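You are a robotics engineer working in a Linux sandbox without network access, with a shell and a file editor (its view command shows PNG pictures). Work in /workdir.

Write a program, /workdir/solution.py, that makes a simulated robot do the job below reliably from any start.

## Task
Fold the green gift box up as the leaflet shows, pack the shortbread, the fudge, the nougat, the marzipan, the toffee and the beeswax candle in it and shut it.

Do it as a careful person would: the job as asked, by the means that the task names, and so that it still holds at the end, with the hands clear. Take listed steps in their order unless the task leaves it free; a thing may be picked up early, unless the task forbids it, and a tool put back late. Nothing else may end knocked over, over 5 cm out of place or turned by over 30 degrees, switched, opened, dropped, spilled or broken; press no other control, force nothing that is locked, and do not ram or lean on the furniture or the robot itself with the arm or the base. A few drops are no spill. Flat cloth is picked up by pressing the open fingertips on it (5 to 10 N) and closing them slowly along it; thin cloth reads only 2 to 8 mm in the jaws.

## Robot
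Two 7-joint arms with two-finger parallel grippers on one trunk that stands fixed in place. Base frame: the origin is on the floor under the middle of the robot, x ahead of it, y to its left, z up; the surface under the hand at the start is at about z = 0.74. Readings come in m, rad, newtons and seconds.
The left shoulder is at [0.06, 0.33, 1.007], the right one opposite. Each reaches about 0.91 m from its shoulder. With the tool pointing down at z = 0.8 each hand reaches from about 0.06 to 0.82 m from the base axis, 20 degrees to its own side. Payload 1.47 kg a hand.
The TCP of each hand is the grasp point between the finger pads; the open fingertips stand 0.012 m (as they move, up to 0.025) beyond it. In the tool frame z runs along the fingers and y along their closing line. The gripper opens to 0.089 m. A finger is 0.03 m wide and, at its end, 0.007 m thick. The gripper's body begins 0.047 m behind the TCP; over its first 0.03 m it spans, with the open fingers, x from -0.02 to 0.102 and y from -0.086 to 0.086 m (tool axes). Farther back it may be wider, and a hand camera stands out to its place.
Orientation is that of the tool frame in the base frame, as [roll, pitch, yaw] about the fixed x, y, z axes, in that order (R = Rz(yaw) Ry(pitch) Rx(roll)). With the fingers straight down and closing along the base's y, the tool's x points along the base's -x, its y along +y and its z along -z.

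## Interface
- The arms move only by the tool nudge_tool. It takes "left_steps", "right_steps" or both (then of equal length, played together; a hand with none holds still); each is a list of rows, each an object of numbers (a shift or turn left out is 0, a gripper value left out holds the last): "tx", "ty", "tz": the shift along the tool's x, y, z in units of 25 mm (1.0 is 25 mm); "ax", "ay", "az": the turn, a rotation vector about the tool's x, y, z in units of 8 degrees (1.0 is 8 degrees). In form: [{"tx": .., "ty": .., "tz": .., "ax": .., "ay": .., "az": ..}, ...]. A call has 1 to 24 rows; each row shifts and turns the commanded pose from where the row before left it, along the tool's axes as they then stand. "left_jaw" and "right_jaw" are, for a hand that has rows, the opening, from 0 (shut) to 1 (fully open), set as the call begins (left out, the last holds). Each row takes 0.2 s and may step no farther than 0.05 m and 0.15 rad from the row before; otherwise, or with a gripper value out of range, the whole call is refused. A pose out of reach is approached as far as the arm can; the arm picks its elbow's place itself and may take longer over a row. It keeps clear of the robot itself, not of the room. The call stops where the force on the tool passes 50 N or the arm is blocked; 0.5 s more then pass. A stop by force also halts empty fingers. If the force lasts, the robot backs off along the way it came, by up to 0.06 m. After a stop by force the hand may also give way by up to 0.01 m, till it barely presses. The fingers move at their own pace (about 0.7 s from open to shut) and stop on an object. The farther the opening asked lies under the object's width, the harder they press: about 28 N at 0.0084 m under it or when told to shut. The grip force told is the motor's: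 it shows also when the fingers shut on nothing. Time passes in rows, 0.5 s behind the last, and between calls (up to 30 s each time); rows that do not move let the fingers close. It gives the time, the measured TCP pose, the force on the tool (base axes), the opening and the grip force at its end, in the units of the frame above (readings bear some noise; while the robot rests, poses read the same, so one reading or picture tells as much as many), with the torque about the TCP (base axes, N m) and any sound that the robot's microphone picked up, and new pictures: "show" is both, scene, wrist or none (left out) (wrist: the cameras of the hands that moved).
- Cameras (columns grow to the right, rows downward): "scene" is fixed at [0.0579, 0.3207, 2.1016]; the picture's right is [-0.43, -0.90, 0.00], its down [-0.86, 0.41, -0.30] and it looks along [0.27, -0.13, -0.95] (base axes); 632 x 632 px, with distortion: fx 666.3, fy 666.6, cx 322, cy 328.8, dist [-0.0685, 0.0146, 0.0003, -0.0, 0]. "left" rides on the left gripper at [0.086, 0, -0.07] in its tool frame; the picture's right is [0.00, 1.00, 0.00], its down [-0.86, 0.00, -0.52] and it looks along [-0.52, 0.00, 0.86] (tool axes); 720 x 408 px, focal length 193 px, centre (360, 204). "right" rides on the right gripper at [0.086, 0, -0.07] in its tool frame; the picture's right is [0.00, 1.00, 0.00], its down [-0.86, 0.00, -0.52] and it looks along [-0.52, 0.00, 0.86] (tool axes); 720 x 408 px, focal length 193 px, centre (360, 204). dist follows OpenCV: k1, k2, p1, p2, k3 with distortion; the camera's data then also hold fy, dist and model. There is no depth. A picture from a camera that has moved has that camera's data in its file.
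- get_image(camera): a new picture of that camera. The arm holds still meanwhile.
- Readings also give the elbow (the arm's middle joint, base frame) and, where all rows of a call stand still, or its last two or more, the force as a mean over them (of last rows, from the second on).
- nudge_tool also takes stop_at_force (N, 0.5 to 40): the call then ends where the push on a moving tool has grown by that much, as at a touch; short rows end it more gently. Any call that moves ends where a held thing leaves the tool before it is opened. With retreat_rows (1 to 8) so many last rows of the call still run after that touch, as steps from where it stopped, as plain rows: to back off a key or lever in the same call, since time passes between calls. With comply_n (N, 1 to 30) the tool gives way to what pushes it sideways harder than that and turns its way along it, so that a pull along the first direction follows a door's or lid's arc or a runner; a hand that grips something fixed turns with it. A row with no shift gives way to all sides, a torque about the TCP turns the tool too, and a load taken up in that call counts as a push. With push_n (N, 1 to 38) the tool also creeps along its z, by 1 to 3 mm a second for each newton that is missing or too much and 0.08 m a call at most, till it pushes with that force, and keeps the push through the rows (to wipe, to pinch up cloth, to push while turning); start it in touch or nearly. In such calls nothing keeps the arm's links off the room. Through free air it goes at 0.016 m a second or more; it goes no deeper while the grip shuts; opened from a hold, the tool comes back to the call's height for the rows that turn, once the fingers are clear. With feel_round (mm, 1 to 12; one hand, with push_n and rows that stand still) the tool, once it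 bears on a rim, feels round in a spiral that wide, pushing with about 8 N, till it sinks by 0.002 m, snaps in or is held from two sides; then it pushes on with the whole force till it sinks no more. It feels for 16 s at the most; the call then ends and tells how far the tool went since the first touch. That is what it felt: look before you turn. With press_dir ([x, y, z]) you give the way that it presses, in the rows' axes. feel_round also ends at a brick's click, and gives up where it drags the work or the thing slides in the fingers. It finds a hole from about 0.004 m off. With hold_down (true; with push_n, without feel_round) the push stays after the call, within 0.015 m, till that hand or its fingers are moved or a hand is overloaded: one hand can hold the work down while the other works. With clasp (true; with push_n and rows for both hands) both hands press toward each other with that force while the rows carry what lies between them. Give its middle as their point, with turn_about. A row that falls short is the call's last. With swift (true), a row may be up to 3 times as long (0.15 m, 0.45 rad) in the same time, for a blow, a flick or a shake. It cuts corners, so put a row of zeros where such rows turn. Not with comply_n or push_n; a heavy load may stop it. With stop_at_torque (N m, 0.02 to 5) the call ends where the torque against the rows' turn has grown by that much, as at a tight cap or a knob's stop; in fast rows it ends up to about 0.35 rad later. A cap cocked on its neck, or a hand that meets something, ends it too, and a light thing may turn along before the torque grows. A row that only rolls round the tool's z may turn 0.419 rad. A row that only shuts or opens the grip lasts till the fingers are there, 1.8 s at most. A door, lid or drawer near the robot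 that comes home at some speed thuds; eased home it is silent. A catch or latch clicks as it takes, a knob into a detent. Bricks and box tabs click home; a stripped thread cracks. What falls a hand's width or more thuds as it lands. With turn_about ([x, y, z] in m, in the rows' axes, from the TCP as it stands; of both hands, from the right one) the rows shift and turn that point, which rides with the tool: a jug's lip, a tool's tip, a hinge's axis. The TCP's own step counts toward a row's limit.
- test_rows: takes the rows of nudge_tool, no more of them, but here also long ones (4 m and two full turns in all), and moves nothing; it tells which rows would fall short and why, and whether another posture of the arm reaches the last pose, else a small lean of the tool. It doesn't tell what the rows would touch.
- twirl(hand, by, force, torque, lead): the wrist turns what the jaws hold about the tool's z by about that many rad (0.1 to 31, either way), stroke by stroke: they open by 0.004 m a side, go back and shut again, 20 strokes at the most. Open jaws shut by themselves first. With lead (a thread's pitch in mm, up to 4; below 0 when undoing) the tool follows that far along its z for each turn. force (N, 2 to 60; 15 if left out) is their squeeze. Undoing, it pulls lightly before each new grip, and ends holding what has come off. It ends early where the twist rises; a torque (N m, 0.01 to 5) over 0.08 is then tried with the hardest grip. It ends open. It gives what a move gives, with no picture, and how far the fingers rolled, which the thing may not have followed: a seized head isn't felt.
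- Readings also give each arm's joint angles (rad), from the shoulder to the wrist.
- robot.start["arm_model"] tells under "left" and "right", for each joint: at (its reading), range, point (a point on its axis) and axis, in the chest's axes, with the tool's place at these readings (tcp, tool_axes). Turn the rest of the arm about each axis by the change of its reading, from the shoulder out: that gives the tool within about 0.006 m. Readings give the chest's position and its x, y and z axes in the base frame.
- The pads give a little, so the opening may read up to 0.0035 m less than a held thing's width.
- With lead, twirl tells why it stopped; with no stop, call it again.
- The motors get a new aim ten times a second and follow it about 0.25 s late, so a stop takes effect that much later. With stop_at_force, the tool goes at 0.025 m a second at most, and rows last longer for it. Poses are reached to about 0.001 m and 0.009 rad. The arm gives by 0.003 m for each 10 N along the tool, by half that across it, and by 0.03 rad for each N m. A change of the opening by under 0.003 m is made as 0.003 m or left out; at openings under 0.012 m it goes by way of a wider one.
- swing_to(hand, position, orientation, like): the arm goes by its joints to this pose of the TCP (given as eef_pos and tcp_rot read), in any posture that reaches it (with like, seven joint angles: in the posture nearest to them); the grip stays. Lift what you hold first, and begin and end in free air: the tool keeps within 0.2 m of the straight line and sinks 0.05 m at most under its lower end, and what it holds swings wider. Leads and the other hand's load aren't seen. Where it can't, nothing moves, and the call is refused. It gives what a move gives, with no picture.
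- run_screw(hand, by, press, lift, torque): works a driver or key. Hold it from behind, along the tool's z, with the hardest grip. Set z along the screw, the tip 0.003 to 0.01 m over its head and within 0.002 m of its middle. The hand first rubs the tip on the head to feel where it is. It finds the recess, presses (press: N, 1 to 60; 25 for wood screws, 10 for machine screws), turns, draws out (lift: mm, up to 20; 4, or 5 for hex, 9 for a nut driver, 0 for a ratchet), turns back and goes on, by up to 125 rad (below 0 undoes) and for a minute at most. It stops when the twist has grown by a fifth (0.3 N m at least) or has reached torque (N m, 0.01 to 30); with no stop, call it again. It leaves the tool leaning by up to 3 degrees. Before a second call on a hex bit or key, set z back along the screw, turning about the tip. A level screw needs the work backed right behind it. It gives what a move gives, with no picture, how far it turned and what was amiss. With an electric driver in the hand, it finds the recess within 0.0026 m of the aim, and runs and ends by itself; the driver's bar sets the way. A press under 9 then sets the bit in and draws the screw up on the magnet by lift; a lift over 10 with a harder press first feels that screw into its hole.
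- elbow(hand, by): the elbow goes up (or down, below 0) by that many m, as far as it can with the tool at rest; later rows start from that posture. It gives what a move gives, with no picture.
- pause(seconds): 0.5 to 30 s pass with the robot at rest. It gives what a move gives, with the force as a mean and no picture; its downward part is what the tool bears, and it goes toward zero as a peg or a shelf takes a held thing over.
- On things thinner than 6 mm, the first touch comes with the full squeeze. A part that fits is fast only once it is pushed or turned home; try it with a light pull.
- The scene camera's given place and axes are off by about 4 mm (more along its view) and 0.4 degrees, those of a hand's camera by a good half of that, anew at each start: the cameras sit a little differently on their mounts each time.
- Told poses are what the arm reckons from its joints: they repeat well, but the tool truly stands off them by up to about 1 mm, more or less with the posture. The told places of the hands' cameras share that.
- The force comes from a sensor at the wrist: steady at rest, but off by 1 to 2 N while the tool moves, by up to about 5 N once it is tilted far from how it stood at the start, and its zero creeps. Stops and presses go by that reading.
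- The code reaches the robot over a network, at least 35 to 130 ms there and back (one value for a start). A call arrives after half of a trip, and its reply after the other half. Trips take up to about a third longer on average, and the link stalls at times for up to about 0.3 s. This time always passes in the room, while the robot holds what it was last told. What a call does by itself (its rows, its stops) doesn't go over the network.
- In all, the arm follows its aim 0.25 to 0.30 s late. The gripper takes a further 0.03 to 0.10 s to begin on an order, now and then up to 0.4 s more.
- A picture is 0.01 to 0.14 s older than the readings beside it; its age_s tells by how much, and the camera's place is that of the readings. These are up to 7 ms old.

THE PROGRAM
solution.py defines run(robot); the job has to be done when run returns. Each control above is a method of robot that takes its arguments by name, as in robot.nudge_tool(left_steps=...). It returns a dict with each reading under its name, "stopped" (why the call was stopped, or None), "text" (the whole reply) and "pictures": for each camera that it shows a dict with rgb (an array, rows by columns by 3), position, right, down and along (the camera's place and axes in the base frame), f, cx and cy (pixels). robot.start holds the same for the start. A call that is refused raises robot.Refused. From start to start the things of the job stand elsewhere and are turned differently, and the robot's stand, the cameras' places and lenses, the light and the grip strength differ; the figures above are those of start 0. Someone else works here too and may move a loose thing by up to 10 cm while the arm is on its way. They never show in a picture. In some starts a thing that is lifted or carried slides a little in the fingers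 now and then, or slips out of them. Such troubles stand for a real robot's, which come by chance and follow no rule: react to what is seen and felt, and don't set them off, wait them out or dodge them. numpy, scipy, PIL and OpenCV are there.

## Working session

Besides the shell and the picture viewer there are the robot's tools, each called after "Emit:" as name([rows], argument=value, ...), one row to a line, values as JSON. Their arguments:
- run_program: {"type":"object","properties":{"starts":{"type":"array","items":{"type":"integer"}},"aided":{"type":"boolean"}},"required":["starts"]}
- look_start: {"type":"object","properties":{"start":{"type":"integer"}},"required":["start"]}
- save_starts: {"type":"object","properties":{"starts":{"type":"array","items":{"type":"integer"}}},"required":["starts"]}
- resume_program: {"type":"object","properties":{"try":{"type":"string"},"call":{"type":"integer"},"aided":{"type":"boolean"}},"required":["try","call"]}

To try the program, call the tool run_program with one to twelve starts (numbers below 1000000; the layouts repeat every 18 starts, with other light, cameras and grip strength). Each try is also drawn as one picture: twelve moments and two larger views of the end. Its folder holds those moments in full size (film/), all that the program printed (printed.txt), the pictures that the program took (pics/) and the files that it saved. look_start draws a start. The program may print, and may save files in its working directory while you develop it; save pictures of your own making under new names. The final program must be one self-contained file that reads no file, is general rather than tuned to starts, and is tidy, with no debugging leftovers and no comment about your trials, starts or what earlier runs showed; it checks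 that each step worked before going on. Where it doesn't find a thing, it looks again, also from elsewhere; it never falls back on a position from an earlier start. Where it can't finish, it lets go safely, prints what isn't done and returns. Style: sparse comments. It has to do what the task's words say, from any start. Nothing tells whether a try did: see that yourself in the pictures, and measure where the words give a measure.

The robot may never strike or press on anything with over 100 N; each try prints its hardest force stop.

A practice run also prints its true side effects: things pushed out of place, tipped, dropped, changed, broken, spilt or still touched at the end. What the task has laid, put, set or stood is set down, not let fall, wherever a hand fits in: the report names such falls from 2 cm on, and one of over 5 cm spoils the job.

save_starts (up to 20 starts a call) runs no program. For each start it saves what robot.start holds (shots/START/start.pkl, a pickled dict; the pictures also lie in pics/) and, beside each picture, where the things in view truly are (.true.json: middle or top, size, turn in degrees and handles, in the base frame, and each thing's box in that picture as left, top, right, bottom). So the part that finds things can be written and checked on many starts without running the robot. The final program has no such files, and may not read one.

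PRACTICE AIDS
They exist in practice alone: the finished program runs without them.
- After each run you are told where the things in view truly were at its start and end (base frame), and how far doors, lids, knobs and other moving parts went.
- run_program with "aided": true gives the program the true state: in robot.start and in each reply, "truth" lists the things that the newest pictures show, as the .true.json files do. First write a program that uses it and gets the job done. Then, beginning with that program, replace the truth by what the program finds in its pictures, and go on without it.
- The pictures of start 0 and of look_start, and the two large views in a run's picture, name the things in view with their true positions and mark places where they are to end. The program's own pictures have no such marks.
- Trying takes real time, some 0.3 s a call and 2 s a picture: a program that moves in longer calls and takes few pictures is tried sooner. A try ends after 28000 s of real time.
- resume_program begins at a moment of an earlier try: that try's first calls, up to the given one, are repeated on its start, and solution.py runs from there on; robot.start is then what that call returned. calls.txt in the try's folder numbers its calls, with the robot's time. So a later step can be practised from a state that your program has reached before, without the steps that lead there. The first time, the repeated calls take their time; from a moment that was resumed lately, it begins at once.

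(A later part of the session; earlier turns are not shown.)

Emit:
run_program(starts=[92,93,100,107,94,91,99,102,103,104,105,110], aided=true)

```text
start 92: the program ran to its end; ended at 908 s after 558 calls; force stops 2, the hardest at 50 N; side effects: gift toffee was dropped, not set down; toffee was let fall 5 cm into its place; picture: runs/056_start92/film.png
truly, at the start (base frame, m): green gift box middle [0.363, 0.218, 0.741], turned 9.0 degrees; shortbread middle [0.418, -0.008, 0.75], turned -18.0 degrees; green gift box inside top [0.363, 0.22, 0.743], turned 9.0 degrees; fudge middle [0.33, -0.045, 0.75], turned 142.0 degrees; nougat middle [0.365, -0.179, 0.75], turned -70.0 degrees; marzipan middle [0.43, -0.073, 0.749], turned -168.0 degrees; toffee middle [0.435, -0.15, 0.749], turned -155.0 degrees; beeswax candle middle [0.281, -0.147, 0.75], turned 12.0 degrees; orange flat plug middle [0.437, -0.225, 0.745], turned -90.0 degrees; orange round plug middle [0.438, -0.271, 0.746], turned -90.0 degrees; orange charging lead middle [0.338, -0.249, 0.742]; red flat plug middle [0.438, -0.325, 0.745], turned -90.0 degrees; red round plug middle [0.439, -0.371, 0.746], turned -90.0 degrees; red charging lead middle [0.339, -0.349, 0.742]; green gift box front wall middle [0.38, 0.119, 0.741], turned to -0.0 degrees (shut 90.0, open 0.0); green gift box wall top middle [0.384, 0.092, 0.741], turned to -0.0 degrees (shut 90.0, open 0.0)
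truly, at the end (base frame, m): orange charging lead middle [0.338, -0.249, 0.742]; orange round plug middle [0.438, -0.271, 0.746], turned -90.0 degrees; orange flat plug middle [0.437, -0.225, 0.745], turned -90.0 degrees; red charging lead middle [0.339, -0.349, 0.742]; red flat plug middle [0.438, -0.325, 0.745], turned -90.0 degrees; red round plug middle [0.439, -0.371, 0.746], turned -90.0 degrees; yellow flat plug middle [0.439, -0.425, 0.745], turned -90.0 degrees; green gift box wall top middle [0.42, 0.051, 0.79], turned to 87.5 degrees (shut 90.0, open 0.0); green gift box front wall middle [0.421, 0.048, 0.766], turned to 89.4 degrees (shut 90.0, open 0.0); green gift box inner wall middle [0.42, 0.055, 0.766], turned to 91.7 degrees (shut 90.0, open 0.0); green gift box lid flap middle [0.419, 0.059, 0.771], turned to 87.3 degrees (shut 90.0, open 0.0); green gift box back wall middle [0.401, 0.201, 0.766], turned to 87.3 degrees (shut 90.0, open 0.0); green gift box right front ear middle [0.487, 0.06, 0.766], turned to 89.6 degrees (shut 90.0, open 0.0); green gift box right back ear middle [0.471, 0.206, 0.766], turned to 89.4 degrees (shut 90.0, open 0.0); brushroll leaflet middle [0.672, -0.061, 0.873], turned 90.0 degrees; green gift box left side middle [0.315, 0.112, 0.766], turned to 89.2 degrees (shut 90.0, open 0.0)
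truly, parts that move: green gift box front wall turns from 90 (shut) to 0 (open) degrees: -0 at the start, -0 to 90.8 on the way, 89.4 at the end; green gift box wall top turns from 90 (shut) to 0 (open) degrees: -0 at the start, -0 to 88.6 on the way, 87.5 at the end; green gift box inner wall turns from 90 (shut) to 0 (open) degrees: -0 at the start, -0 to 125.8 on the way, 91.7 at the end; green gift box left front ear turns from 90 (shut) to 0 (open) degrees: -0 at the start, -73.6 to 153.9 on the way, 89.6 at the end; green gift box right front ear turns from 90 (shut) to 0 (open) degrees: -0 at the start, -70 to 156.6 on the way, 89.6 at the end; green gift box right back ear turns from 90 (shut) to 0 (open) degrees: 0 at the start, -70 to 172 on the way, 89.4 at the end; green gift box right side turns from 90 (shut) to 0 (open) degrees: 0 at the start, 0 to 158.3 on the way, 89.2 at the end; green gift box back wall turns from 90 (shut) to 0 (open) degrees: -0 at the start, -0.2 to 90.5 on the way, 87.3 at the end

start 93: the program ran to its end; ended at 778 s after 493 calls; force stops 0; side effects: none; picture: runs/056_start93/film.png
truly, at the start (base frame, m): green gift box middle [0.421, 0.12, 0.741], turned 6.0 degrees; shortbread middle [0.309, -0.157, 0.75], turned 174.0 degrees; green gift box inside top [0.421, 0.122, 0.743], turned 6.0 degrees; fudge middle [0.313, -0.075, 0.75], turned -84.0 degrees; nougat middle [0.259, -0.07, 0.75], turned -96.0 degrees; marzipan middle [0.376, -0.163, 0.749], turned 100.0 degrees; toffee middle [0.414, -0.238, 0.749], turned -97.0 degrees; beeswax candle middle [0.287, -0.229, 0.75], turned 101.0 degrees; green gift box front wall middle [0.431, 0.02, 0.741], turned to -0.0 degrees (shut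 90.0, open 0.0); orange flat plug middle [0.403, -0.343, 0.745], turned -95.0 degrees; green gift box wall top middle [0.434, -0.007, 0.741], turned to -0.0 degrees (shut 90.0, open 0.0); green gift box right side middle [0.541, 0.132, 0.741], turned to 0.0 degrees (shut 90.0, open 0.0); orange round plug middle [0.4, -0.389, 0.746], turned -95.0 degrees; green gift box right front ear middle [0.551, 0.031, 0.741], turned to -0.0 degrees (shut 90.0, open 0.0); green gift box inner wall middle [0.437, -0.034, 0.741], turned to -0.0 degrees (shut 90.0, open 0.0); green gift box back wall middle [0.411, 0.221, 0.741], turned to -0.0 degrees (shut 90.0, open 0.0)
truly, at the end (base frame, m): orange flat plug middle [0.403, -0.343, 0.745], turned -95.0 degrees; orange charging lead middle [0.303, -0.358, 0.742]; orange round plug middle [0.4, -0.389, 0.746], turned -95.0 degrees; red flat plug middle [0.395, -0.443, 0.745], turned -95.0 degrees; red charging lead middle [0.295, -0.458, 0.742]; green gift box wall top middle [0.45, -0.003, 0.79], turned to 87.8 degrees (shut 90.0, open 0.0); red round plug middle [0.392, -0.488, 0.746], turned -95.0 degrees; green gift box front wall middle [0.451, -0.006, 0.766], turned to 89.4 degrees (shut 90.0, open 0.0); green gift box inner wall middle [0.45, 0.001, 0.766], turned to 91.4 degrees (shut 90.0, open 0.0); green gift box lid flap middle [0.449, 0.005, 0.771], turned to 87.3 degrees (shut 90.0, open 0.0); brushroll leaflet middle [0.654, -0.201, 0.873], turned 85.0 degrees; green gift box right front ear middle [0.517, 0.007, 0.766], turned to 89.6 degrees (shut 90.0, open 0.0); green gift box left side middle [0.344, 0.056, 0.766], turned to 89.2 degrees (shut 90.0, open 0.0); yellow flat plug middle [0.387, -0.542, 0.745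], turned -95.0 degrees; green gift box lid middle [0.439, 0.077, 0.79], turned to 92.2 degrees (shut 90.0, open 0.0); green gift box right lid wing middle [0.53, 0.087, 0.772], turned to 93.1 degrees (shut 90.0, open 0.0)
truly, parts that move: green gift box front wall turns from 90 (shut) to 0 (open) degrees: -0 at the start, -0 to 90.9 on the way, 89.4 at the end; green gift box wall top turns from 90 (shut) to 0 (open) degrees: -0 at the start, -0 to 88.4 on the way, 87.8 at the end; green gift box right side turns from 90 (shut) to 0 (open) degrees: 0 at the start, 0 to 157.5 on the way, 89.1 at the end; green gift box right front ear turns from 90 (shut) to 0 (open) degrees: -0 at the start, -66.9 to 155.8 on the way, 89.6 at the end; green gift box inner wall turns from 90 (shut) to 0 (open) degrees: -0 at the start, -0.7 to 125.9 on the way, 91.4 at the end; green gift box back wall turns from 90 (shut) to 0 (open) degrees: -0 at the start, -0.1 to 90.5 on the way, 87.3 at the end; green gift box right lid wing turns from 90 (shut) to 0 (open) degrees: 0 at the start, 0 to 167 on the way, 93.1 at the end; green gift box lid turns from 90 (shut) to 0 (open) degrees: 0 at the start, -0.1 to 92.3 on the way, 92.2 at the end

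start 100: the program ran to its end; ended at 770 s after 494 calls; force stops 0; side effects: none; picture: runs/056_start100/film.png
truly, at the start (base frame, m): green gift box middle [0.367, 0.178, 0.741], turned -4.0 degrees; shortbread middle [0.367, -0.261, 0.75], turned 132.0 degrees; green gift box inside top [0.368, 0.18, 0.743], turned -4.0 degrees; fudge middle [0.27, -0.115, 0.75], turned 99.0 degrees; nougat middle [0.416, -0.073, 0.75], turned -156.0 degrees; marzipan middle [0.339, -0.072, 0.749], turned -76.0 degrees; toffee middle [0.464, -0.201, 0.749], turned 78.0 degrees; beeswax candle middle [0.246, -0.261, 0.75], turned -135.0 degrees; brushroll leaflet middle [0.65, -0.192, 0.873], turned 89.0 degrees; green gift box right side middle [0.488, 0.169, 0.741], turned to 0.0 degrees (shut 90.0, open 0.0); green gift box right front ear middle [0.48, 0.067, 0.741], turned to -0.0 degrees (shut 90.0, open 0.0); green gift box front wall middle [0.36, 0.077, 0.741], turned to -0.0 degrees (shut 90.0, open 0.0); green gift box wall top middle [0.358, 0.05, 0.741], turned to -0.0 degrees (shut 90.0, open 0.0); green gift box inner wall middle [0.357, 0.023, 0.741], turned to 0.0 degrees (shut 90.0, open 0.0); orange flat plug middle [0.412, -0.351, 0.745], turned -91.0 degrees; green gift box right back ear middle [0.495, 0.269, 0.741], turned to 0.0 degrees (shut 90.0, open 0.0)
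truly, at the end (base frame, m): green gift box middle [0.411, 0.067, 0.741], turned 9.0 degrees; orange flat plug middle [0.412, -0.351, 0.745], turned -91.0 degrees; orange charging lead middle [0.313, -0.373, 0.742]; orange round plug middle [0.412, -0.397, 0.746], turned -91.0 degrees; red flat plug middle [0.411, -0.451, 0.745], turned -91.0 degrees; green gift box wall top middle [0.422, -0.006, 0.79], turned to 87.9 degrees (shut 90.0, open 0.0); red charging lead middle [0.311, -0.473, 0.742]; green gift box front wall middle [0.422, -0.009, 0.766], turned to 89.4 degrees (shut 90.0, open 0.0); green gift box inner wall middle [0.421, -0.002, 0.766], turned to 91.3 degrees (shut 90.0, open 0.0); red round plug middle [0.41, -0.497, 0.746], turned -91.0 degrees; brushroll leaflet middle [0.65, -0.192, 0.873], turned 89.0 degrees; green gift box right front ear middle [0.488, 0.005, 0.766], turned to 89.6 degrees (shut 90.0, open 0.0); green gift box left side middle [0.315, 0.052, 0.766], turned to 89.6 degrees (shut 90.0, open 0.0); green gift box left lid wing middle [0.32, 0.058, 0.768], turned to 93.6 degrees (shut 90.0, open 0.0); green gift box lid middle [0.41, 0.074, 0.787], turned to 94.6 degrees (shut 90.0, open 0.0); yellow flat plug middle [0.409, -0.551, 0.745], turned -91.0 degrees
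truly, parts that move: green gift box right side turns from 90 (shut) to 0 (open) degrees: 0 at the start, 0 to 158.1 on the way, 89.2 at the end; green gift box right front ear turns from 90 (shut) to 0 (open) degrees: -0 at the start, -69.5 to 155.6 on the way, 89.6 at the end; green gift box front wall turns from 90 (shut) to 0 (open) degrees: -0 at the start, -0 to 90.7 on the way, 89.4 at the end; green gift box wall top turns from 90 (shut) to 0 (open) degrees: -0 at the start, -0 to 88.7 on the way, 87.9 at the end; green gift box inner wall turns from 90 (shut) to 0 (open) degrees: 0 at the start, -0.9 to 127.5 on the way, 91.3 at the end; green gift box right back ear turns from 90 (shut) to 0 (open) degrees: 0 at the start, -69.4 to 172 on the way, 89.5 at the end; green gift box right lid wing turns from 90 (shut) to 0 (open) degrees: 0 at the start, 0 to 167.4 on the way, 93.3 at the end; green gift box back wall turns from 90 (shut) to 0 (open) degrees: -0 at the start, -0.1 to 90.5 on the way, 87.5 at the end

start 107: the program ran to its end; ended at 750 s after 500 calls; force stops 0; side effects: none; picture: runs/056_start107/film.png
truly, at the start (base frame, m): green gift box middle [0.4, 0.229, 0.741], turned 2.0 degrees; shortbread middle [0.398, -0.234, 0.75], turned 108.0 degrees; green gift box inside top [0.4, 0.23, 0.743], turned 2.0 degrees; fudge middle [0.319, -0.107, 0.75], turned -61.0 degrees; nougat middle [0.514, -0.124, 0.75], turned 62.0 degrees; marzipan middle [0.348, -0.012, 0.749], turned 172.0 degrees; toffee middle [0.322, -0.212, 0.749], turned 161.0 degrees; beeswax candle middle [0.395, -0.095, 0.75], turned 140.0 degrees; orange flat plug middle [0.433, -0.292, 0.745], turned -89.0 degrees; orange round plug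 middle [0.434, -0.338, 0.746], turned -89.0 degrees; brushroll leaflet middle [0.666, -0.126, 0.873], turned 91.0 degrees; red flat plug middle [0.435, -0.392, 0.745], turned -89.0 degrees; red round plug middle [0.436, -0.438, 0.746], turned -89.0 degrees; yellow flat plug middle [0.437, -0.492, 0.745], turned -89.0 degrees; orange charging lead middle [0.334, -0.316, 0.742]; red charging lead middle [0.336, -0.417, 0.742]
truly, at the end (base frame, m): orange charging lead middle [0.334, -0.316, 0.742]; orange flat plug middle [0.433, -0.292, 0.745], turned -89.0 degrees; orange round plug middle [0.434, -0.338, 0.746], turned -89.0 degrees; red flat plug middle [0.435, -0.392, 0.745], turned -89.0 degrees; red charging lead middle [0.336, -0.417, 0.742]; red round plug middle [0.436, -0.438, 0.746], turned -89.0 degrees; yellow flat plug middle [0.437, -0.492, 0.745], turned -89.0 degrees; green gift box wall top middle [0.409, 0.031, 0.79], turned to 87.6 degrees (shut 90.0, open 0.0); green gift box front wall middle [0.41, 0.028, 0.766], turned to 89.4 degrees (shut 90.0, open 0.0); green gift box inner wall middle [0.409, 0.035, 0.766], turned to 91.6 degrees (shut 90.0, open 0.0); green gift box lid flap middle [0.409, 0.039, 0.771], turned to 87.3 degrees (shut 90.0, open 0.0); green gift box right front ear middle [0.477, 0.036, 0.766], turned to 89.6 degrees (shut 90.0, open 0.0); brushroll leaflet middle [0.666, -0.126, 0.873], turned 91.0 degrees; green gift box back wall middle [0.398, 0.182, 0.766], turned to 87.3 degrees (shut 90.0, open 0.0); green gift box left side middle [0.308, 0.097, 0.766], turned to 89.2 degrees (shut 90.0, open 0.0); green gift box left lid wing middle [0.313, 0.102, 0.772], turned to 93.0 degrees (shut 90.0, open 0.0)
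truly, parts that move: green gift box front wall turns from 90 (shut) to 0 (open) degrees: -0 at the start, -0 to 90.7 on the way, 89.4 at the end; green gift box wall top turns from 90 (shut) to 0 (open) degrees: -0 at the start, -0.4 to 88.3 on the way, 87.6 at the end; green gift box right side turns from 90 (shut) to 0 (open) degrees: 0 at the start, 0 to 156.2 on the way, 89.2 at the end; green gift box back wall turns from 90 (shut) to 0 (open) degrees: -0 at the start, -0.1 to 90.5 on the way, 87.3 at the end; green gift box right back ear turns from 90 (shut) to 0 (open) degrees: 0 at the start, -62.5 to 172 on the way, 89.4 at the end; green gift box right lid wing turns from 90 (shut) to 0 (open) degrees: 0 at the start, 0 to 166.9 on the way, 93.9 at the end; green gift box lid turns from 90 (shut) to 0 (open) degrees: 0 at the start, -0.2 to 92.2 on the way, 92.2 at the end; green gift box left lid wing turns from 90 (shut) to 0 (open) degrees: 0 at the start, 0 to 167.1 on the way, 93 at the end

start 94: the program ran to its end; ended at 871 s after 513 calls; force stops 0; side effects: none; picture: runs/056_start94/film.png
truly, at the start (base frame, m): green gift box middle [0.393, 0.248, 0.741], turned -6.0 degrees; shortbread middle [0.273, -0.192, 0.75], turned 72.0 degrees; green gift box inside top [0.394, 0.249, 0.743], turned -6.0 degrees; fudge middle [0.299, -0.007, 0.75], turned -24.0 degrees; nougat middle [0.394, -0.115, 0.75], turned 68.0 degrees; marzipan middle [0.299, -0.088, 0.749], turned -65.0 degrees; toffee middle [0.389, -0.196, 0.749], turned -166.0 degrees; beeswax candle middle [0.446, -0.025, 0.75], turned 1.0 degrees; green gift box front wall middle [0.384, 0.147, 0.741], turned to -0.0 degrees (shut 90.0, open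 0.0); green gift box wall top middle [0.381, 0.12, 0.741], turned to -0.0 degrees (shut 90.0, open 0.0); green gift box right front ear middle [0.504, 0.134, 0.741], turned to -0.0 degrees (shut 90.0, open 0.0); green gift box inner wall middle [0.378, 0.093, 0.741], turned to -0.0 degrees (shut 90.0, open 0.0); green gift box right side middle [0.514, 0.236, 0.741], turned to 0.0 degrees (shut 90.0, open 0.0); orange flat plug middle [0.401, -0.261, 0.745], turned -93.0 degrees; orange charging lead middle [0.301, -0.278, 0.742]; green gift box left front ear middle [0.264, 0.157, 0.741], turned to -0.0 degrees (shut 90.0, open 0.0)
truly, at the end (base frame, m): orange flat plug middle [0.401, -0.261, 0.745], turned -93.0 degrees; orange round plug middle [0.399, -0.307, 0.746], turned -93.0 degrees; orange charging lead middle [0.301, -0.278, 0.742]; red flat plug middle [0.396, -0.36, 0.745], turned -93.0 degrees; red charging lead middle [0.296, -0.378, 0.742]; red round plug middle [0.394, -0.406, 0.746], turned -93.0 degrees; yellow flat plug middle [0.391, -0.46, 0.745], turned -93.0 degrees; green gift box wall top middle [0.412, 0.034, 0.79], turned to 87.4 degrees (shut 90.0, open 0.0); green gift box front wall middle [0.413, 0.031, 0.766], turned to 89.4 degrees (shut 90.0, open 0.0); green gift box inner wall middle [0.412, 0.038, 0.766], turned to 91.7 degrees (shut 90.0, open 0.0); green gift box lid flap middle [0.411, 0.043, 0.771], turned to 87.3 degrees (shut 90.0, open 0.0); brushroll leaflet middle [0.645, -0.111, 0.873], turned 87.0 degrees; green gift box right front ear middle [0.479, 0.042, 0.766], turned to 89.6 degrees (shut 90.0, open 0.0); gift box leaflet middle [0.67, 0.339, 0.873], turned -92.0 degrees; green gift box back wall middle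 [0.396, 0.185, 0.766], turned to 87.3 degrees (shut 90.0, open 0.0); green gift box left side middle [0.308, 0.097, 0.766], turned to 89.2 degrees (shut 90.0, open 0.0)
truly, parts that move: green gift box front wall turns from 90 (shut) to 0 (open) degrees: -0 at the start, -0 to 90.6 on the way, 89.4 at the end; green gift box wall top turns from 90 (shut) to 0 (open) degrees: -0 at the start, -0 to 88.6 on the way, 87.4 at the end; green gift box right front ear turns from 90 (shut) to 0 (open) degrees: -0 at the start, -70.2 to 157.8 on the way, 89.6 at the end; green gift box inner wall turns from 90 (shut) to 0 (open) degrees: -0 at the start, -0 to 125.9 on the way, 91.7 at the end; green gift box right side turns from 90 (shut) to 0 (open) degrees: 0 at the start, 0 to 158.4 on the way, 89.2 at the end; green gift box left front ear turns from 90 (shut) to 0 (open) degrees: -0 at the start, -70 to 155.9 on the way, 89.6 at the end; green gift box back wall turns from 90 (shut) to 0 (open) degrees: -0 at the start, -0.2 to 90.5 on the way, 87.3 at the end; green gift box right back ear turns from 90 (shut) to 0 (open) degrees: 0 at the start, -70.2 to 172 on the way, 89.4 at the end

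start 91: the program ran to its end; ended at 789 s after 492 calls; force stops 0; side effects: none; picture: runs/056_start91/film.png
truly, at the start (base frame, m): green gift box middle [0.505, 0.124, 0.741], turned -3.0 degrees; shortbread middle [0.5, -0.26, 0.75], turned -166.0 degrees; green gift box inside top [0.506, 0.126, 0.743], turned -3.0 degrees; fudge middle [0.384, -0.073, 0.75], turned 151.0 degrees; nougat middle [0.407, -0.262, 0.75], turned 117.0 degrees; marzipan middle [0.466, -0.13, 0.749], turned 106.0 degrees; toffee middle [0.534, -0.118, 0.749], turned 14.0 degrees; beeswax candle middle [0.572, -0.193, 0.75], turned 70.0 degrees; green gift box left side middle [0.385, 0.132, 0.741], turned to 0.0 degrees (shut 90.0, open 0.0); orange charging lead middle [0.437, -0.386, 0.742]; green gift box front wall middle [0.499, 0.024, 0.741], turned to -0.0 degrees (shut 90.0, open 0.0); green gift box left front ear middle [0.379, 0.029, 0.741], turned to -0.0 degrees (shut 90.0, open 0.0); green gift box wall top middle [0.498, -0.004, 0.741], turned to -0.0 degrees (shut 90.0, open 0.0); orange flat plug middle [0.535, -0.357, 0.745], turned -86.0 degrees; green gift box back wall middle [0.512, 0.225, 0.741], turned to -0.0 degrees (shut 90.0, open 0.0); green gift box inner wall middle [0.496, -0.03, 0.741], turned to -0.0 degrees (shut 90.0, open 0.0)
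truly, at the end (base frame, m): green gift box middle [0.457, 0.06, 0.741], turned 6.0 degrees; orange charging lead middle [0.437, -0.386, 0.742]; orange flat plug middle [0.535, -0.357, 0.745], turned -86.0 degrees; green gift box wall top middle [0.465, -0.013, 0.79], turned to 87.6 degrees (shut 90.0, open 0.0); orange round plug middle [0.538, -0.403, 0.746], turned -86.0 degrees; green gift box front wall middle [0.465, -0.016, 0.766], turned to 89.4 degrees (shut 90.0, open 0.0); green gift box inner wall middle [0.465, -0.009, 0.766], turned to 91.6 degrees (shut 90.0, open 0.0); green gift box lid flap middle [0.464, -0.005, 0.771], turned to 87.3 degrees (shut 90.0, open 0.0); red charging lead middle [0.444, -0.486, 0.742]; red flat plug middle [0.541, -0.457, 0.745], turned -86.0 degrees; green gift box right front ear middle [0.532, -0.006, 0.766], turned to 89.6 degrees (shut 90.0, open 0.0); green gift box left side middle [0.361, 0.05, 0.766], turned to 89.2 degrees (shut 90.0, open 0.0); green gift box left lid wing middle [0.366, 0.055, 0.772], turned to 93.0 degrees (shut 90.0, open 0.0); green gift box lid middle [0.457, 0.067, 0.79], turned to 92.2 degrees (shut 90.0, open 0.0); red round plug middle [0.544, -0.502, 0.746], turned -86.0 degrees; yellow flat plug middle [0.547, -0.556, 0.745], turned -86.0 degrees
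truly, parts that move: green gift box left side turns from 90 (shut) to 0 (open) degrees: 0 at the start, 0 to 159.5 on the way, 89.2 at the end; green gift box front wall turns from 90 (shut) to 0 (open) degrees: -0 at the start, -0 to 90.7 on the way, 89.4 at the end; green gift box left front ear turns from 90 (shut) to 0 (open) degrees: -0 at the start, -73.8 to 157.3 on the way, 89.6 at the end; green gift box wall top turns from 90 (shut) to 0 (open) degrees: -0 at the start, -0 to 89.2 on the way, 87.6 at the end; green gift box back wall turns from 90 (shut) to 0 (open) degrees: -0 at the start, -0.1 to 90.5 on the way, 87.3 at the end; green gift box inner wall turns from 90 (shut) to 0 (open) degrees: -0 at the start, -0 to 129.5 on the way, 91.6 at the end; green gift box left lid wing turns from 90 (shut) to 0 (open) degrees: 0 at the start, 0 to 166.4 on the way, 93 at the end; green gift box lid turns from 90 (shut) to 0 (open) degrees: 0 at the start, -0.1 to 92.2 on the way, 92.2 at the end

start 99: the program ran to its end; ended at 748 s after 484 calls; force stops 0; side effects: none; picture: runs/056_start99/film.png
truly, at the start (base frame, m): green gift box middle [0.57, 0.235, 0.741], turned 6.0 degrees; shortbread middle [0.588, -0.188, 0.75], turned -5.0 degrees; green gift box inside top [0.57, 0.236, 0.743], turned 6.0 degrees; fudge middle [0.45, -0.014, 0.75], turned -43.0 degrees; nougat middle [0.521, -0.112, 0.75], turned 136.0 degrees; marzipan middle [0.621, -0.093, 0.749], turned 174.0 degrees; toffee middle [0.572, -0.027, 0.749], turned -64.0 degrees; beeswax candle middle [0.679, -0.169, 0.75], turned 61.0 degrees; green gift box left side middle [0.45, 0.223, 0.741], turned to -0.0 degrees (shut 90.0, open 0.0); green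 gift box left front ear middle [0.461, 0.121, 0.741], turned to -0.0 degrees (shut 90.0, open 0.0); orange charging lead middle [0.487, -0.314, 0.742]; green gift box left back ear middle [0.441, 0.322, 0.741], turned to 0.0 degrees (shut 90.0, open 0.0); green gift box front wall middle [0.58, 0.134, 0.741], turned to -0.0 degrees (shut 90.0, open 0.0); green gift box wall top middle [0.583, 0.107, 0.741], turned to -0.0 degrees (shut 90.0, open 0.0); orange flat plug middle [0.586, -0.292, 0.745], turned -91.0 degrees; green gift box inner wall middle [0.586, 0.08, 0.741], turned to -0.0 degrees (shut 90.0, open 0.0)
truly, at the end (base frame, m): orange charging lead middle [0.487, -0.314, 0.742]; red charging lead middle [0.486, -0.414, 0.742]; orange flat plug middle [0.586, -0.292, 0.745], turned -91.0 degrees; orange round plug middle [0.586, -0.338, 0.746], turned -91.0 degrees; red flat plug middle [0.585, -0.392, 0.745], turned -91.0 degrees; red round plug middle [0.585, -0.438, 0.746], turned -91.0 degrees; green gift box wall top middle [0.502, 0.054, 0.79], turned to 88.6 degrees (shut 90.0, open 0.0); green gift box front wall middle [0.503, 0.05, 0.766], turned to 89.4 degrees (shut 90.0, open 0.0); green gift box inner wall middle [0.502, 0.058, 0.766], turned to 90.6 degrees (shut 90.0, open 0.0); green gift box lid flap middle [0.501, 0.062, 0.771], turned to 87.3 degrees (shut 90.0, open 0.0); yellow flat plug middle [0.585, -0.492, 0.745], turned -91.0 degrees; green gift box back wall middle [0.483, 0.204, 0.766], turned to 87.3 degrees (shut 90.0, open 0.0); green gift box left side middle [0.397, 0.114, 0.766], turned to 89.2 degrees (shut 90.0, open 0.0); green gift box left lid wing middle [0.402, 0.119, 0.772], turned to 92.8 degrees (shut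 90.0, open 0.0); green gift box right back ear middle [0.553, 0.208, 0.766], turned to 89.4 degrees (shut 90.0, open 0.0); green gift box right front ear middle [0.569, 0.062, 0.766], turned to 89.6 degrees (shut 90.0, open 0.0)
truly, parts that move: green gift box left side turns from 90 (shut) to 0 (open) degrees: -0 at the start, -0 to 158.9 on the way, 89.2 at the end; green gift box left front ear turns from 90 (shut) to 0 (open) degrees: -0 at the start, -71.9 to 160.5 on the way, 89.6 at the end; green gift box left back ear turns from 90 (shut) to 0 (open) degrees: 0 at the start, -71.9 to 171.9 on the way, 89.4 at the end; green gift box front wall turns from 90 (shut) to 0 (open) degrees: -0 at the start, -0 to 90.8 on the way, 89.4 at the end; green gift box wall top turns from 90 (shut) to 0 (open) degrees: -0 at the start, -0 to 90 on the way, 88.6 at the end; green gift box inner wall turns from 90 (shut) to 0 (open) degrees: -0 at the start, -0 to 127.2 on the way, 90.6 at the end; green gift box back wall turns from 90 (shut) to 0 (open) degrees: -0 at the start, -0.3 to 90.5 on the way, 87.3 at the end; green gift box left lid wing turns from 90 (shut) to 0 (open) degrees: 0 at the start, -2.5 to 167 on the way, 92.8 at the end

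start 102: the program ran to its end; ended at 768 s after 496 calls; force stops 0; side effects: none; picture: runs/056_start102/film.png
truly, at the start (base frame, m): green gift box middle [0.497, 0.207, 0.741], turned -12.0 degrees; shortbread middle [0.458, -0.217, 0.75], turned -114.0 degrees; green gift box inside top [0.498, 0.209, 0.743], turned -12.0 degrees; fudge middle [0.636, -0.121, 0.75], turned -25.0 degrees; nougat middle [0.522, -0.073, 0.75], turned 42.0 degrees; marzipan middle [0.622, -0.041, 0.749], turned 75.0 degrees; toffee middle [0.447, -0.083, 0.749], turned -173.0 degrees; beeswax candle middle [0.578, -0.196, 0.75], turned 88.0 degrees; green gift box left side middle [0.379, 0.232, 0.741], turned to -0.0 degrees (shut 90.0, open 0.0); green gift box left front ear middle [0.358, 0.132, 0.741], turned to -0.0 degrees (shut 90.0, open 0.0); green gift box front wall middle [0.477, 0.109, 0.741], turned to -0.0 degrees (shut 90.0, open 0.0); green gift box wall top middle [0.471, 0.082, 0.741], turned to -0.0 degrees (shut 90.0, open 0.0); green gift box inner wall middle [0.466, 0.056, 0.741], turned to -0.0 degrees (shut 90.0, open 0.0); green gift box left back ear middle [0.4, 0.33, 0.741], turned to 0.0 degrees (shut 90.0, open 0.0); green gift box back wall middle [0.518, 0.306, 0.741], turned to -0.0 degrees (shut 90.0, open 0.0); green gift box right side middle [0.615, 0.183, 0.741], turned to 0.0 degrees (shut 90.0, open 0.0)
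truly, at the end (base frame, m): green gift box middle [0.467, 0.056, 0.741], turned 6.0 degrees; green gift box inside top [0.467, 0.058, 0.743], turned 6.0 degrees; orange charging lead middle [0.499, -0.336, 0.742]; green gift box wall top middle [0.475, -0.017, 0.79], turned to 87.8 degrees (shut 90.0, open 0.0); red charging lead middle [0.508, -0.436, 0.742]; green gift box front wall middle [0.475, -0.02, 0.766], turned to 89.4 degrees (shut 90.0, open 0.0); orange flat plug middle [0.595, -0.304, 0.745], turned -85.0 degrees; green gift box inner wall middle [0.475, -0.013, 0.766], turned to 91.4 degrees (shut 90.0, open 0.0); green gift box lid flap middle [0.474, -0.008, 0.771], turned to 87.3 degrees (shut 90.0, open 0.0); orange round plug middle [0.6, -0.35, 0.746], turned -85.0 degrees; green gift box left side middle [0.371, 0.046, 0.766], turned to 89.1 degrees (shut 90.0, open 0.0); green gift box left lid wing middle [0.376, 0.05, 0.772], turned to 92.7 degrees (shut 90.0, open 0.0); green gift box right front ear middle [0.542, -0.009, 0.766], turned to 89.6 degrees (shut 90.0, open 0.0); red flat plug middle [0.604, -0.404, 0.745], turned -85.0 degrees; green gift box lid middle [0.466, 0.064, 0.79], turned to 92.2 degrees (shut 90.0, open 0.0); red round plug middle [0.609, -0.45, 0.746], turned -85.0 degrees
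truly, parts that move: green gift box left side turns from 90 (shut) to 0 (open) degrees: -0 at the start, -0 to 158.3 on the way, 89.1 at the end; green gift box left front ear turns from 90 (shut) to 0 (open) degrees: -0 at the start, -69.9 to 158.1 on the way, 89.6 at the end; green gift box front wall turns from 90 (shut) to 0 (open) degrees: -0 at the start, -0 to 90.7 on the way, 89.4 at the end; green gift box wall top turns from 90 (shut) to 0 (open) degrees: -0 at the start, -0 to 88.9 on the way, 87.8 at the end; green gift box inner wall turns from 90 (shut) to 0 (open) degrees: -0 at the start, -0 to 125.7 on the way, 91.4 at the end; green gift box left back ear turns from 90 (shut) to 0 (open) degrees: 0 at the start, -69.9 to 172 on the way, 89.4 at the end; green gift box back wall turns from 90 (shut) to 0 (open) degrees: -0 at the start, -0.1 to 90.5 on the way, 87.3 at the end; green gift box right side turns from 90 (shut) to 0 (open) degrees: 0 at the start, 0 to 157.8 on the way, 89.1 at the end

start 103: the program ran to its end; ended at 755 s after 492 calls; force stops 0; side effects: none; picture: runs/056_start103/film.png
truly, at the start (base frame, m): green gift box middle [0.426, 0.218, 0.741], turned 33.0 degrees; shortbread middle [0.474, -0.091, 0.75], turned -49.0 degrees; green gift box inside top [0.425, 0.219, 0.743], turned 33.0 degrees; fudge middle [0.443, -0.168, 0.75], turned -14.0 degrees; nougat middle [0.389, -0.022, 0.75], turned -4.0 degrees; marzipan middle [0.366, -0.129, 0.749], turned -66.0 degrees; toffee middle [0.516, -0.004, 0.749], turned 85.0 degrees; beeswax candle middle [0.554, -0.142, 0.75], turned 58.0 degrees; green gift box front wall middle [0.481, 0.133, 0.741], turned to -0.0 degrees (shut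 90.0, open 0.0); green gift box left side middle [0.325, 0.152, 0.741], turned to -0.0 degrees (shut 90.0, open 0.0); green gift box wall top middle [0.496, 0.11, 0.741], turned to -0.0 degrees (shut 90.0, open 0.0); green gift box back wall middle [0.372, 0.302, 0.741], turned to -0.0 degrees (shut 90.0, open 0.0); green gift box left front ear middle [0.381, 0.066, 0.741], turned to -0.0 degrees (shut 90.0, open 0.0); green gift box inner wall middle [0.511, 0.088, 0.741], turned to -0.0 degrees (shut 90.0, open 0.0); green gift box right side middle [0.528, 0.283, 0.741], turned to 0.0 degrees (shut 90.0, open 0.0); green gift box left back ear middle [0.271, 0.237, 0.741], turned to 0.0 degrees (shut 90.0, open 0.0)
truly, at the end (base frame, m): green gift box middle [0.452, 0.1, 0.741], turned 11.0 degrees; orange charging lead middle [0.42, -0.311, 0.742]; orange flat plug middle [0.517, -0.28, 0.745], turned -85.0 degrees; red charging lead middle [0.428, -0.411, 0.742]; orange round plug middle [0.521, -0.326, 0.746], turned -85.0 degrees; red flat plug middle [0.525, -0.38, 0.745], turned -85.0 degrees; red round plug middle [0.529, -0.425, 0.746], turned -85.0 degrees; green gift box wall top middle [0.465, 0.028, 0.79], turned to 87.4 degrees (shut 90.0, open 0.0); green gift box front wall middle [0.466, 0.024, 0.766], turned to 89.4 degrees (shut 90.0, open 0.0); green gift box inner wall middle [0.464, 0.032, 0.766], turned to 91.7 degrees (shut 90.0, open 0.0); yellow flat plug middle [0.533, -0.479, 0.745], turned -85.0 degrees; green gift box lid flap middle [0.464, 0.036, 0.771], turned to 87.3 degrees (shut 90.0, open 0.0); green gift box left side middle [0.356, 0.082, 0.766], turned to 89.2 degrees (shut 90.0, open 0.0); green gift box left lid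 wing middle [0.361, 0.087, 0.772], turned to 92.7 degrees (shut 90.0, open 0.0); green gift box right front ear middle [0.532, 0.04, 0.766], turned to 89.6 degrees (shut 90.0, open 0.0); green gift box lid middle [0.45, 0.107, 0.79], turned to 92.2 degrees (shut 90.0, open 0.0)
truly, parts that move: green gift box front wall turns from 90 (shut) to 0 (open) degrees: -0 at the start, -0 to 91.1 on the way, 89.4 at the end; green gift box left side turns from 90 (shut) to 0 (open) degrees: -0 at the start, -0 to 158.7 on the way, 89.2 at the end; green gift box wall top turns from 90 (shut) to 0 (open) degrees: -0 at the start, -0 to 87.9 on the way, 87.4 at the end; green gift box back wall turns from 90 (shut) to 0 (open) degrees: -0 at the start, -0.1 to 90.5 on the way, 87.3 at the end; green gift box left front ear turns from 90 (shut) to 0 (open) degrees: -0 at the start, -71.4 to 157.9 on the way, 89.6 at the end; green gift box inner wall turns from 90 (shut) to 0 (open) degrees: -0 at the start, -1.1 to 127.9 on the way, 91.7 at the end; green gift box right side turns from 90 (shut) to 0 (open) degrees: 0 at the start, 0 to 158.1 on the way, 89.2 at the end; green gift box left back ear turns from 90 (shut) to 0 (open) degrees: 0 at the start, -71.4 to 171.5 on the way, 89.4 at the end

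start 104: the program ran to its end; ended at 775 s after 500 calls; force stops 0; side effects: none; picture: runs/056_start104/film.png
truly, at the start (base frame, m): green gift box middle [0.477, 0.208, 0.741], turned -7.0 degrees; shortbread middle [0.353, -0.007, 0.75], turned -55.0 degrees; green gift box inside top [0.477, 0.21, 0.743], turned -7.0 degrees; fudge middle [0.455, -0.046, 0.75], turned -44.0 degrees; nougat middle [0.361, -0.09, 0.75], turned -2.0 degrees; marzipan middle [0.393, -0.211, 0.749], turned 175.0 degrees; toffee middle [0.495, -0.186, 0.749], turned -158.0 degrees; beeswax candle middle [0.574, -0.012, 0.75], turned -28.0 degrees; green gift box left side middle [0.357, 0.223, 0.741], turned to -0.0 degrees (shut 90.0, open 0.0); green gift box front wall middle [0.464, 0.108, 0.741], turned to -0.0 degrees (shut 90.0, open 0.0); green gift box left front ear middle [0.344, 0.122, 0.741], turned to -0.0 degrees (shut 90.0, open 0.0); green gift box back wall middle [0.49, 0.308, 0.741], turned to -0.0 degrees (shut 90.0, open 0.0); green gift box wall top middle [0.461, 0.081, 0.741], turned to -0.0 degrees (shut 90.0, open 0.0); green gift box left back ear middle [0.37, 0.323, 0.741], turned to 0.0 degrees (shut 90.0, open 0.0); green gift box inner wall middle [0.457, 0.054, 0.741], turned to -0.0 degrees (shut 90.0, open 0.0); green gift box right side middle [0.597, 0.193, 0.741], turned to 0.0 degrees (shut 90.0, open 0.0)
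truly, at the end (base frame, m): green gift box middle [0.474, 0.095, 0.741], turned 9.0 degrees; orange charging lead middle [0.392, -0.298, 0.742]; orange flat plug middle [0.492, -0.277, 0.745], turned -91.0 degrees; orange round plug middle [0.491, -0.323, 0.746], turned -91.0 degrees; red charging lead middle [0.39, -0.398, 0.742]; red flat plug middle [0.49, -0.377, 0.745], turned -91.0 degrees; red round plug middle [0.489, -0.423, 0.746], turned -91.0 degrees; yellow flat plug middle [0.488, -0.477, 0.745], turned -91.0 degrees; green gift box wall top middle [0.485, 0.023, 0.79], turned to 87.3 degrees (shut 90.0, open 0.0); green gift box front wall middle [0.486, 0.019, 0.766], turned to 89.4 degrees (shut 90.0, open 0.0); green gift box inner wall middle [0.485, 0.026, 0.766], turned to 91.9 degrees (shut 90.0, open 0.0); green gift box lid flap middle [0.484, 0.031, 0.771], turned to 87.3 degrees (shut 90.0, open 0.0); green gift box left side middle [0.378, 0.08, 0.766], turned to 89.1 degrees (shut 90.0, open 0.0); green gift box left lid wing middle [0.383, 0.085, 0.772], turned to 93.3 degrees (shut 90.0, open 0.0); green gift box right front ear middle [0.552, 0.033, 0.766], turned to 89.6 degrees (shut 90.0, open 0.0); green gift box lid middle [0.473, 0.102, 0.79], turned to 92.2 degrees (shut 90.0, open 0.0)
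truly, parts that move: green gift box left side turns from 90 (shut) to 0 (open) degrees: -0 at the start, -0 to 158.7 on the way, 89.1 at the end; green gift box front wall turns from 90 (shut) to 0 (open) degrees: -0 at the start, -0 to 90.7 on the way, 89.4 at the end; green gift box left front ear turns from 90 (shut) to 0 (open) degrees: -0 at the start, -71.3 to 157 on the way, 89.6 at the end; green gift box back wall turns from 90 (shut) to 0 (open) degrees: -0 at the start, -0.1 to 90.5 on the way, 87.3 at the end; green gift box wall top turns from 90 (shut) to 0 (open) degrees: -0 at the start, -0 to 88 on the way, 87.3 at the end; green gift box left back ear turns from 90 (shut) to 0 (open) degrees: 0 at the start, -71.3 to 172 on the way, 89.4 at the end; green gift box inner wall turns from 90 (shut) to 0 (open) degrees: -0 at the start, -0 to 127.2 on the way, 91.9 at the end; green gift box right side turns from 90 (shut) to 0 (open) degrees: 0 at the start, 0 to 158.4 on the way, 89.2 at the end

start 105: the program ran to its end; ended at 772 s after 493 calls; force stops 0; side effects: none; picture: runs/056_start105/film.png
truly, at the start (base frame, m): green gift box middle [0.452, 0.079, 0.741], turned -24.0 degrees; shortbread middle [0.416, -0.241, 0.75], turned 169.0 degrees; green gift box inside top [0.452, 0.081, 0.743], turned -24.0 degrees; fudge middle [0.328, -0.165, 0.75], turned 46.0 degrees; nougat middle [0.376, -0.299, 0.75], turned 12.0 degrees; marzipan middle [0.474, -0.158, 0.749], turned 22.0 degrees; toffee middle [0.498, -0.289, 0.749], turned -83.0 degrees; beeswax candle middle [0.548, -0.173, 0.75], turned 122.0 degrees; orange flat plug middle [0.448, -0.405, 0.745], turned -94.0 degrees; orange round plug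 middle [0.445, -0.451, 0.746], turned -94.0 degrees; orange charging lead middle [0.348, -0.421, 0.742]; red flat plug middle [0.441, -0.505, 0.745], turned -94.0 degrees; red round plug middle [0.438, -0.551, 0.746], turned -94.0 degrees; brushroll leaflet middle [0.695, -0.261, 0.873], turned 86.0 degrees; red charging lead middle [0.341, -0.521, 0.742]; green gift box front wall middle [0.411, -0.013, 0.741], turned to -0.0 degrees (shut 90.0, open 0.0)
truly, at the end (base frame, m): orange charging lead middle [0.348, -0.421, 0.742]; orange flat plug middle [0.448, -0.405, 0.745], turned -94.0 degrees; green gift box wall top middle [0.457, -0.04, 0.79], turned to 88.2 degrees (shut 90.0, open 0.0); green gift box front wall middle [0.457, -0.043, 0.766], turned to 89.4 degrees (shut 90.0, open 0.0); green gift box inner wall middle [0.457, -0.036, 0.766], turned to 91.0 degrees (shut 90.0, open 0.0); green gift box lid flap middle [0.456, -0.032, 0.771], turned to 87.3 degrees (shut 90.0, open 0.0); orange round plug middle [0.445, -0.451, 0.746], turned -94.0 degrees; green gift box right front ear middle [0.524, -0.035, 0.766], turned to 89.6 degrees (shut 90.0, open 0.0); green gift box left side middle [0.354, 0.025, 0.766], turned to 89.2 degrees (shut 90.0, open 0.0); red flat plug middle [0.441, -0.505, 0.745], turned -94.0 degrees; red charging lead middle [0.341, -0.521, 0.742]; green gift box lid middle [0.45, 0.04, 0.79], turned to 92.2 degrees (shut 90.0, open 0.0); brushroll leaflet middle [0.695, -0.261, 0.873], turned 86.0 degrees; red round plug middle [0.438, -0.551, 0.746], turned -94.0 degrees; green gift box right lid wing middle [0.541, 0.045, 0.772], turned to 92.7 degrees (shut 90.0, open 0.0); green gift box right side middle [0.547, 0.041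, 0.766], turned to 89.2 degrees (shut 90.0, open 0.0)
truly, parts that move: green gift box front wall turns from 90 (shut) to 0 (open) degrees: -0 at the start, -0 to 90.7 on the way, 89.4 at the end; green gift box left side turns from 90 (shut) to 0 (open) degrees: -0 at the start, -0 to 159.3 on the way, 89.2 at the end; green gift box left front ear turns from 90 (shut) to 0 (open) degrees: -0 at the start, -73.2 to 158.4 on the way, 89.6 at the end; green gift box wall top turns from 90 (shut) to 0 (open) degrees: -0 at the start, -0 to 88.8 on the way, 88.2 at the end; green gift box left lid wing turns from 90 (shut) to 0 (open) degrees: 0 at the start, 0 to 167.3 on the way, 93.1 at the end; green gift box lid turns from 90 (shut) to 0 (open) degrees: 0 at the start, 0 to 92.2 on the way, 92.2 at the end; green gift box lid flap turns from 90 (shut) to 0 (open) degrees: 0 at the start, 0 to 102.1 on the way, 87.3 at the end; green gift box left back ear turns from 90 (shut) to 0 (open) degrees: 0 at the start, -73.2 to 172 on the way, 89.4 at the end

start 110: the program ran to its end; ended at 851 s after 554 calls; force stops 2, the hardest at 54 N; side effects: none; picture: runs/056_start110/film.png
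truly, at the start (base frame, m): green gift box middle [0.363, 0.218, 0.741], turned 9.0 degrees; shortbread middle [0.418, -0.008, 0.75], turned -18.0 degrees; green gift box inside top [0.363, 0.22, 0.743], turned 9.0 degrees; fudge middle [0.33, -0.045, 0.75], turned 142.0 degrees; nougat middle [0.365, -0.179, 0.75], turned -70.0 degrees; marzipan middle [0.43, -0.073, 0.749], turned -168.0 degrees; toffee middle [0.435, -0.15, 0.749], turned -155.0 degrees; beeswax candle middle [0.281, -0.147, 0.75], turned 12.0 degrees; orange round plug middle [0.438, -0.271, 0.746], turned -90.0 degrees; orange flat plug middle [0.437, -0.225, 0.745], turned -90.0 degrees; red flat plug middle [0.438, -0.325, 0.745], turned -90.0 degrees; red round plug middle [0.439, -0.371, 0.746], turned -90.0 degrees; orange charging lead middle [0.338, -0.249, 0.742]; yellow flat plug middle [0.439, -0.425, 0.745], turned -90.0 degrees; brushroll leaflet middle [0.672, -0.061, 0.873], turned 90.0 degrees; red charging lead middle [0.339, -0.349, 0.742]
truly, at the end (base frame, m): green gift box middle [0.415, 0.121, 0.741], turned 9.0 degrees; orange charging lead middle [0.338, -0.249, 0.742]; orange round plug middle [0.438, -0.271, 0.746], turned -90.0 degrees; orange flat plug middle [0.437, -0.225, 0.745], turned -90.0 degrees; red charging lead middle [0.339, -0.349, 0.742]; red flat plug middle [0.438, -0.325, 0.745], turned -90.0 degrees; red round plug middle [0.439, -0.371, 0.746], turned -90.0 degrees; yellow flat plug middle [0.439, -0.425, 0.745], turned -90.0 degrees; green gift box wall top middle [0.427, 0.049, 0.79], turned to 87.8 degrees (shut 90.0, open 0.0); green gift box front wall middle [0.427, 0.045, 0.766], turned to 89.4 degrees (shut 90.0, open 0.0);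 green gift box inner wall middle [0.426, 0.053, 0.766], turned to 91.4 degrees (shut 90.0, open 0.0); green gift box lid flap middle [0.425, 0.057, 0.771], turned to 87.3 degrees (shut 90.0, open 0.0); green gift box back wall middle [0.403, 0.198, 0.766], turned to 87.3 degrees (shut 90.0, open 0.0); green gift box right front ear middle [0.493, 0.059, 0.766], turned to 89.6 degrees (shut 90.0, open 0.0); green gift box right back ear middle [0.473, 0.205, 0.766], turned to 89.4 degrees (shut 90.0, open 0.0); brushroll leaflet middle [0.672, -0.061, 0.873], turned 90.0 degrees
truly, parts that move: green gift box right front ear turns from 90 (shut) to 0 (open) degrees: -0 at the start, -71.7 to 158.3 on the way, 89.6 at the end; green gift box front wall turns from 90 (shut) to 0 (open) degrees: -0 at the start, -0 to 90.6 on the way, 89.4 at the end; green gift box wall top turns from 90 (shut) to 0 (open) degrees: -0 at the start, -0 to 88.2 on the way, 87.8 at the end; green gift box inner wall turns from 90 (shut) to 0 (open) degrees: -0 at the start, -0 to 126.6 on the way, 91.4 at the end; green gift box right side turns from 90 (shut) to 0 (open) degrees: 0 at the start, 0 to 158.9 on the way, 89.2 at the end; green gift box right back ear turns from 90 (shut) to 0 (open) degrees: 0 at the start, -71.7 to 172 on the way, 89.4 at the end; green gift box back wall turns from 90 (shut) to 0 (open) degrees: -0 at the start, -0.1 to 90.5 on the way, 87.3 at the end; green gift box right lid wing turns from 90 (shut) to 0 (open) degrees: 0 at the start, 0 to 168.3 on the way, 93.3 at the end
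```

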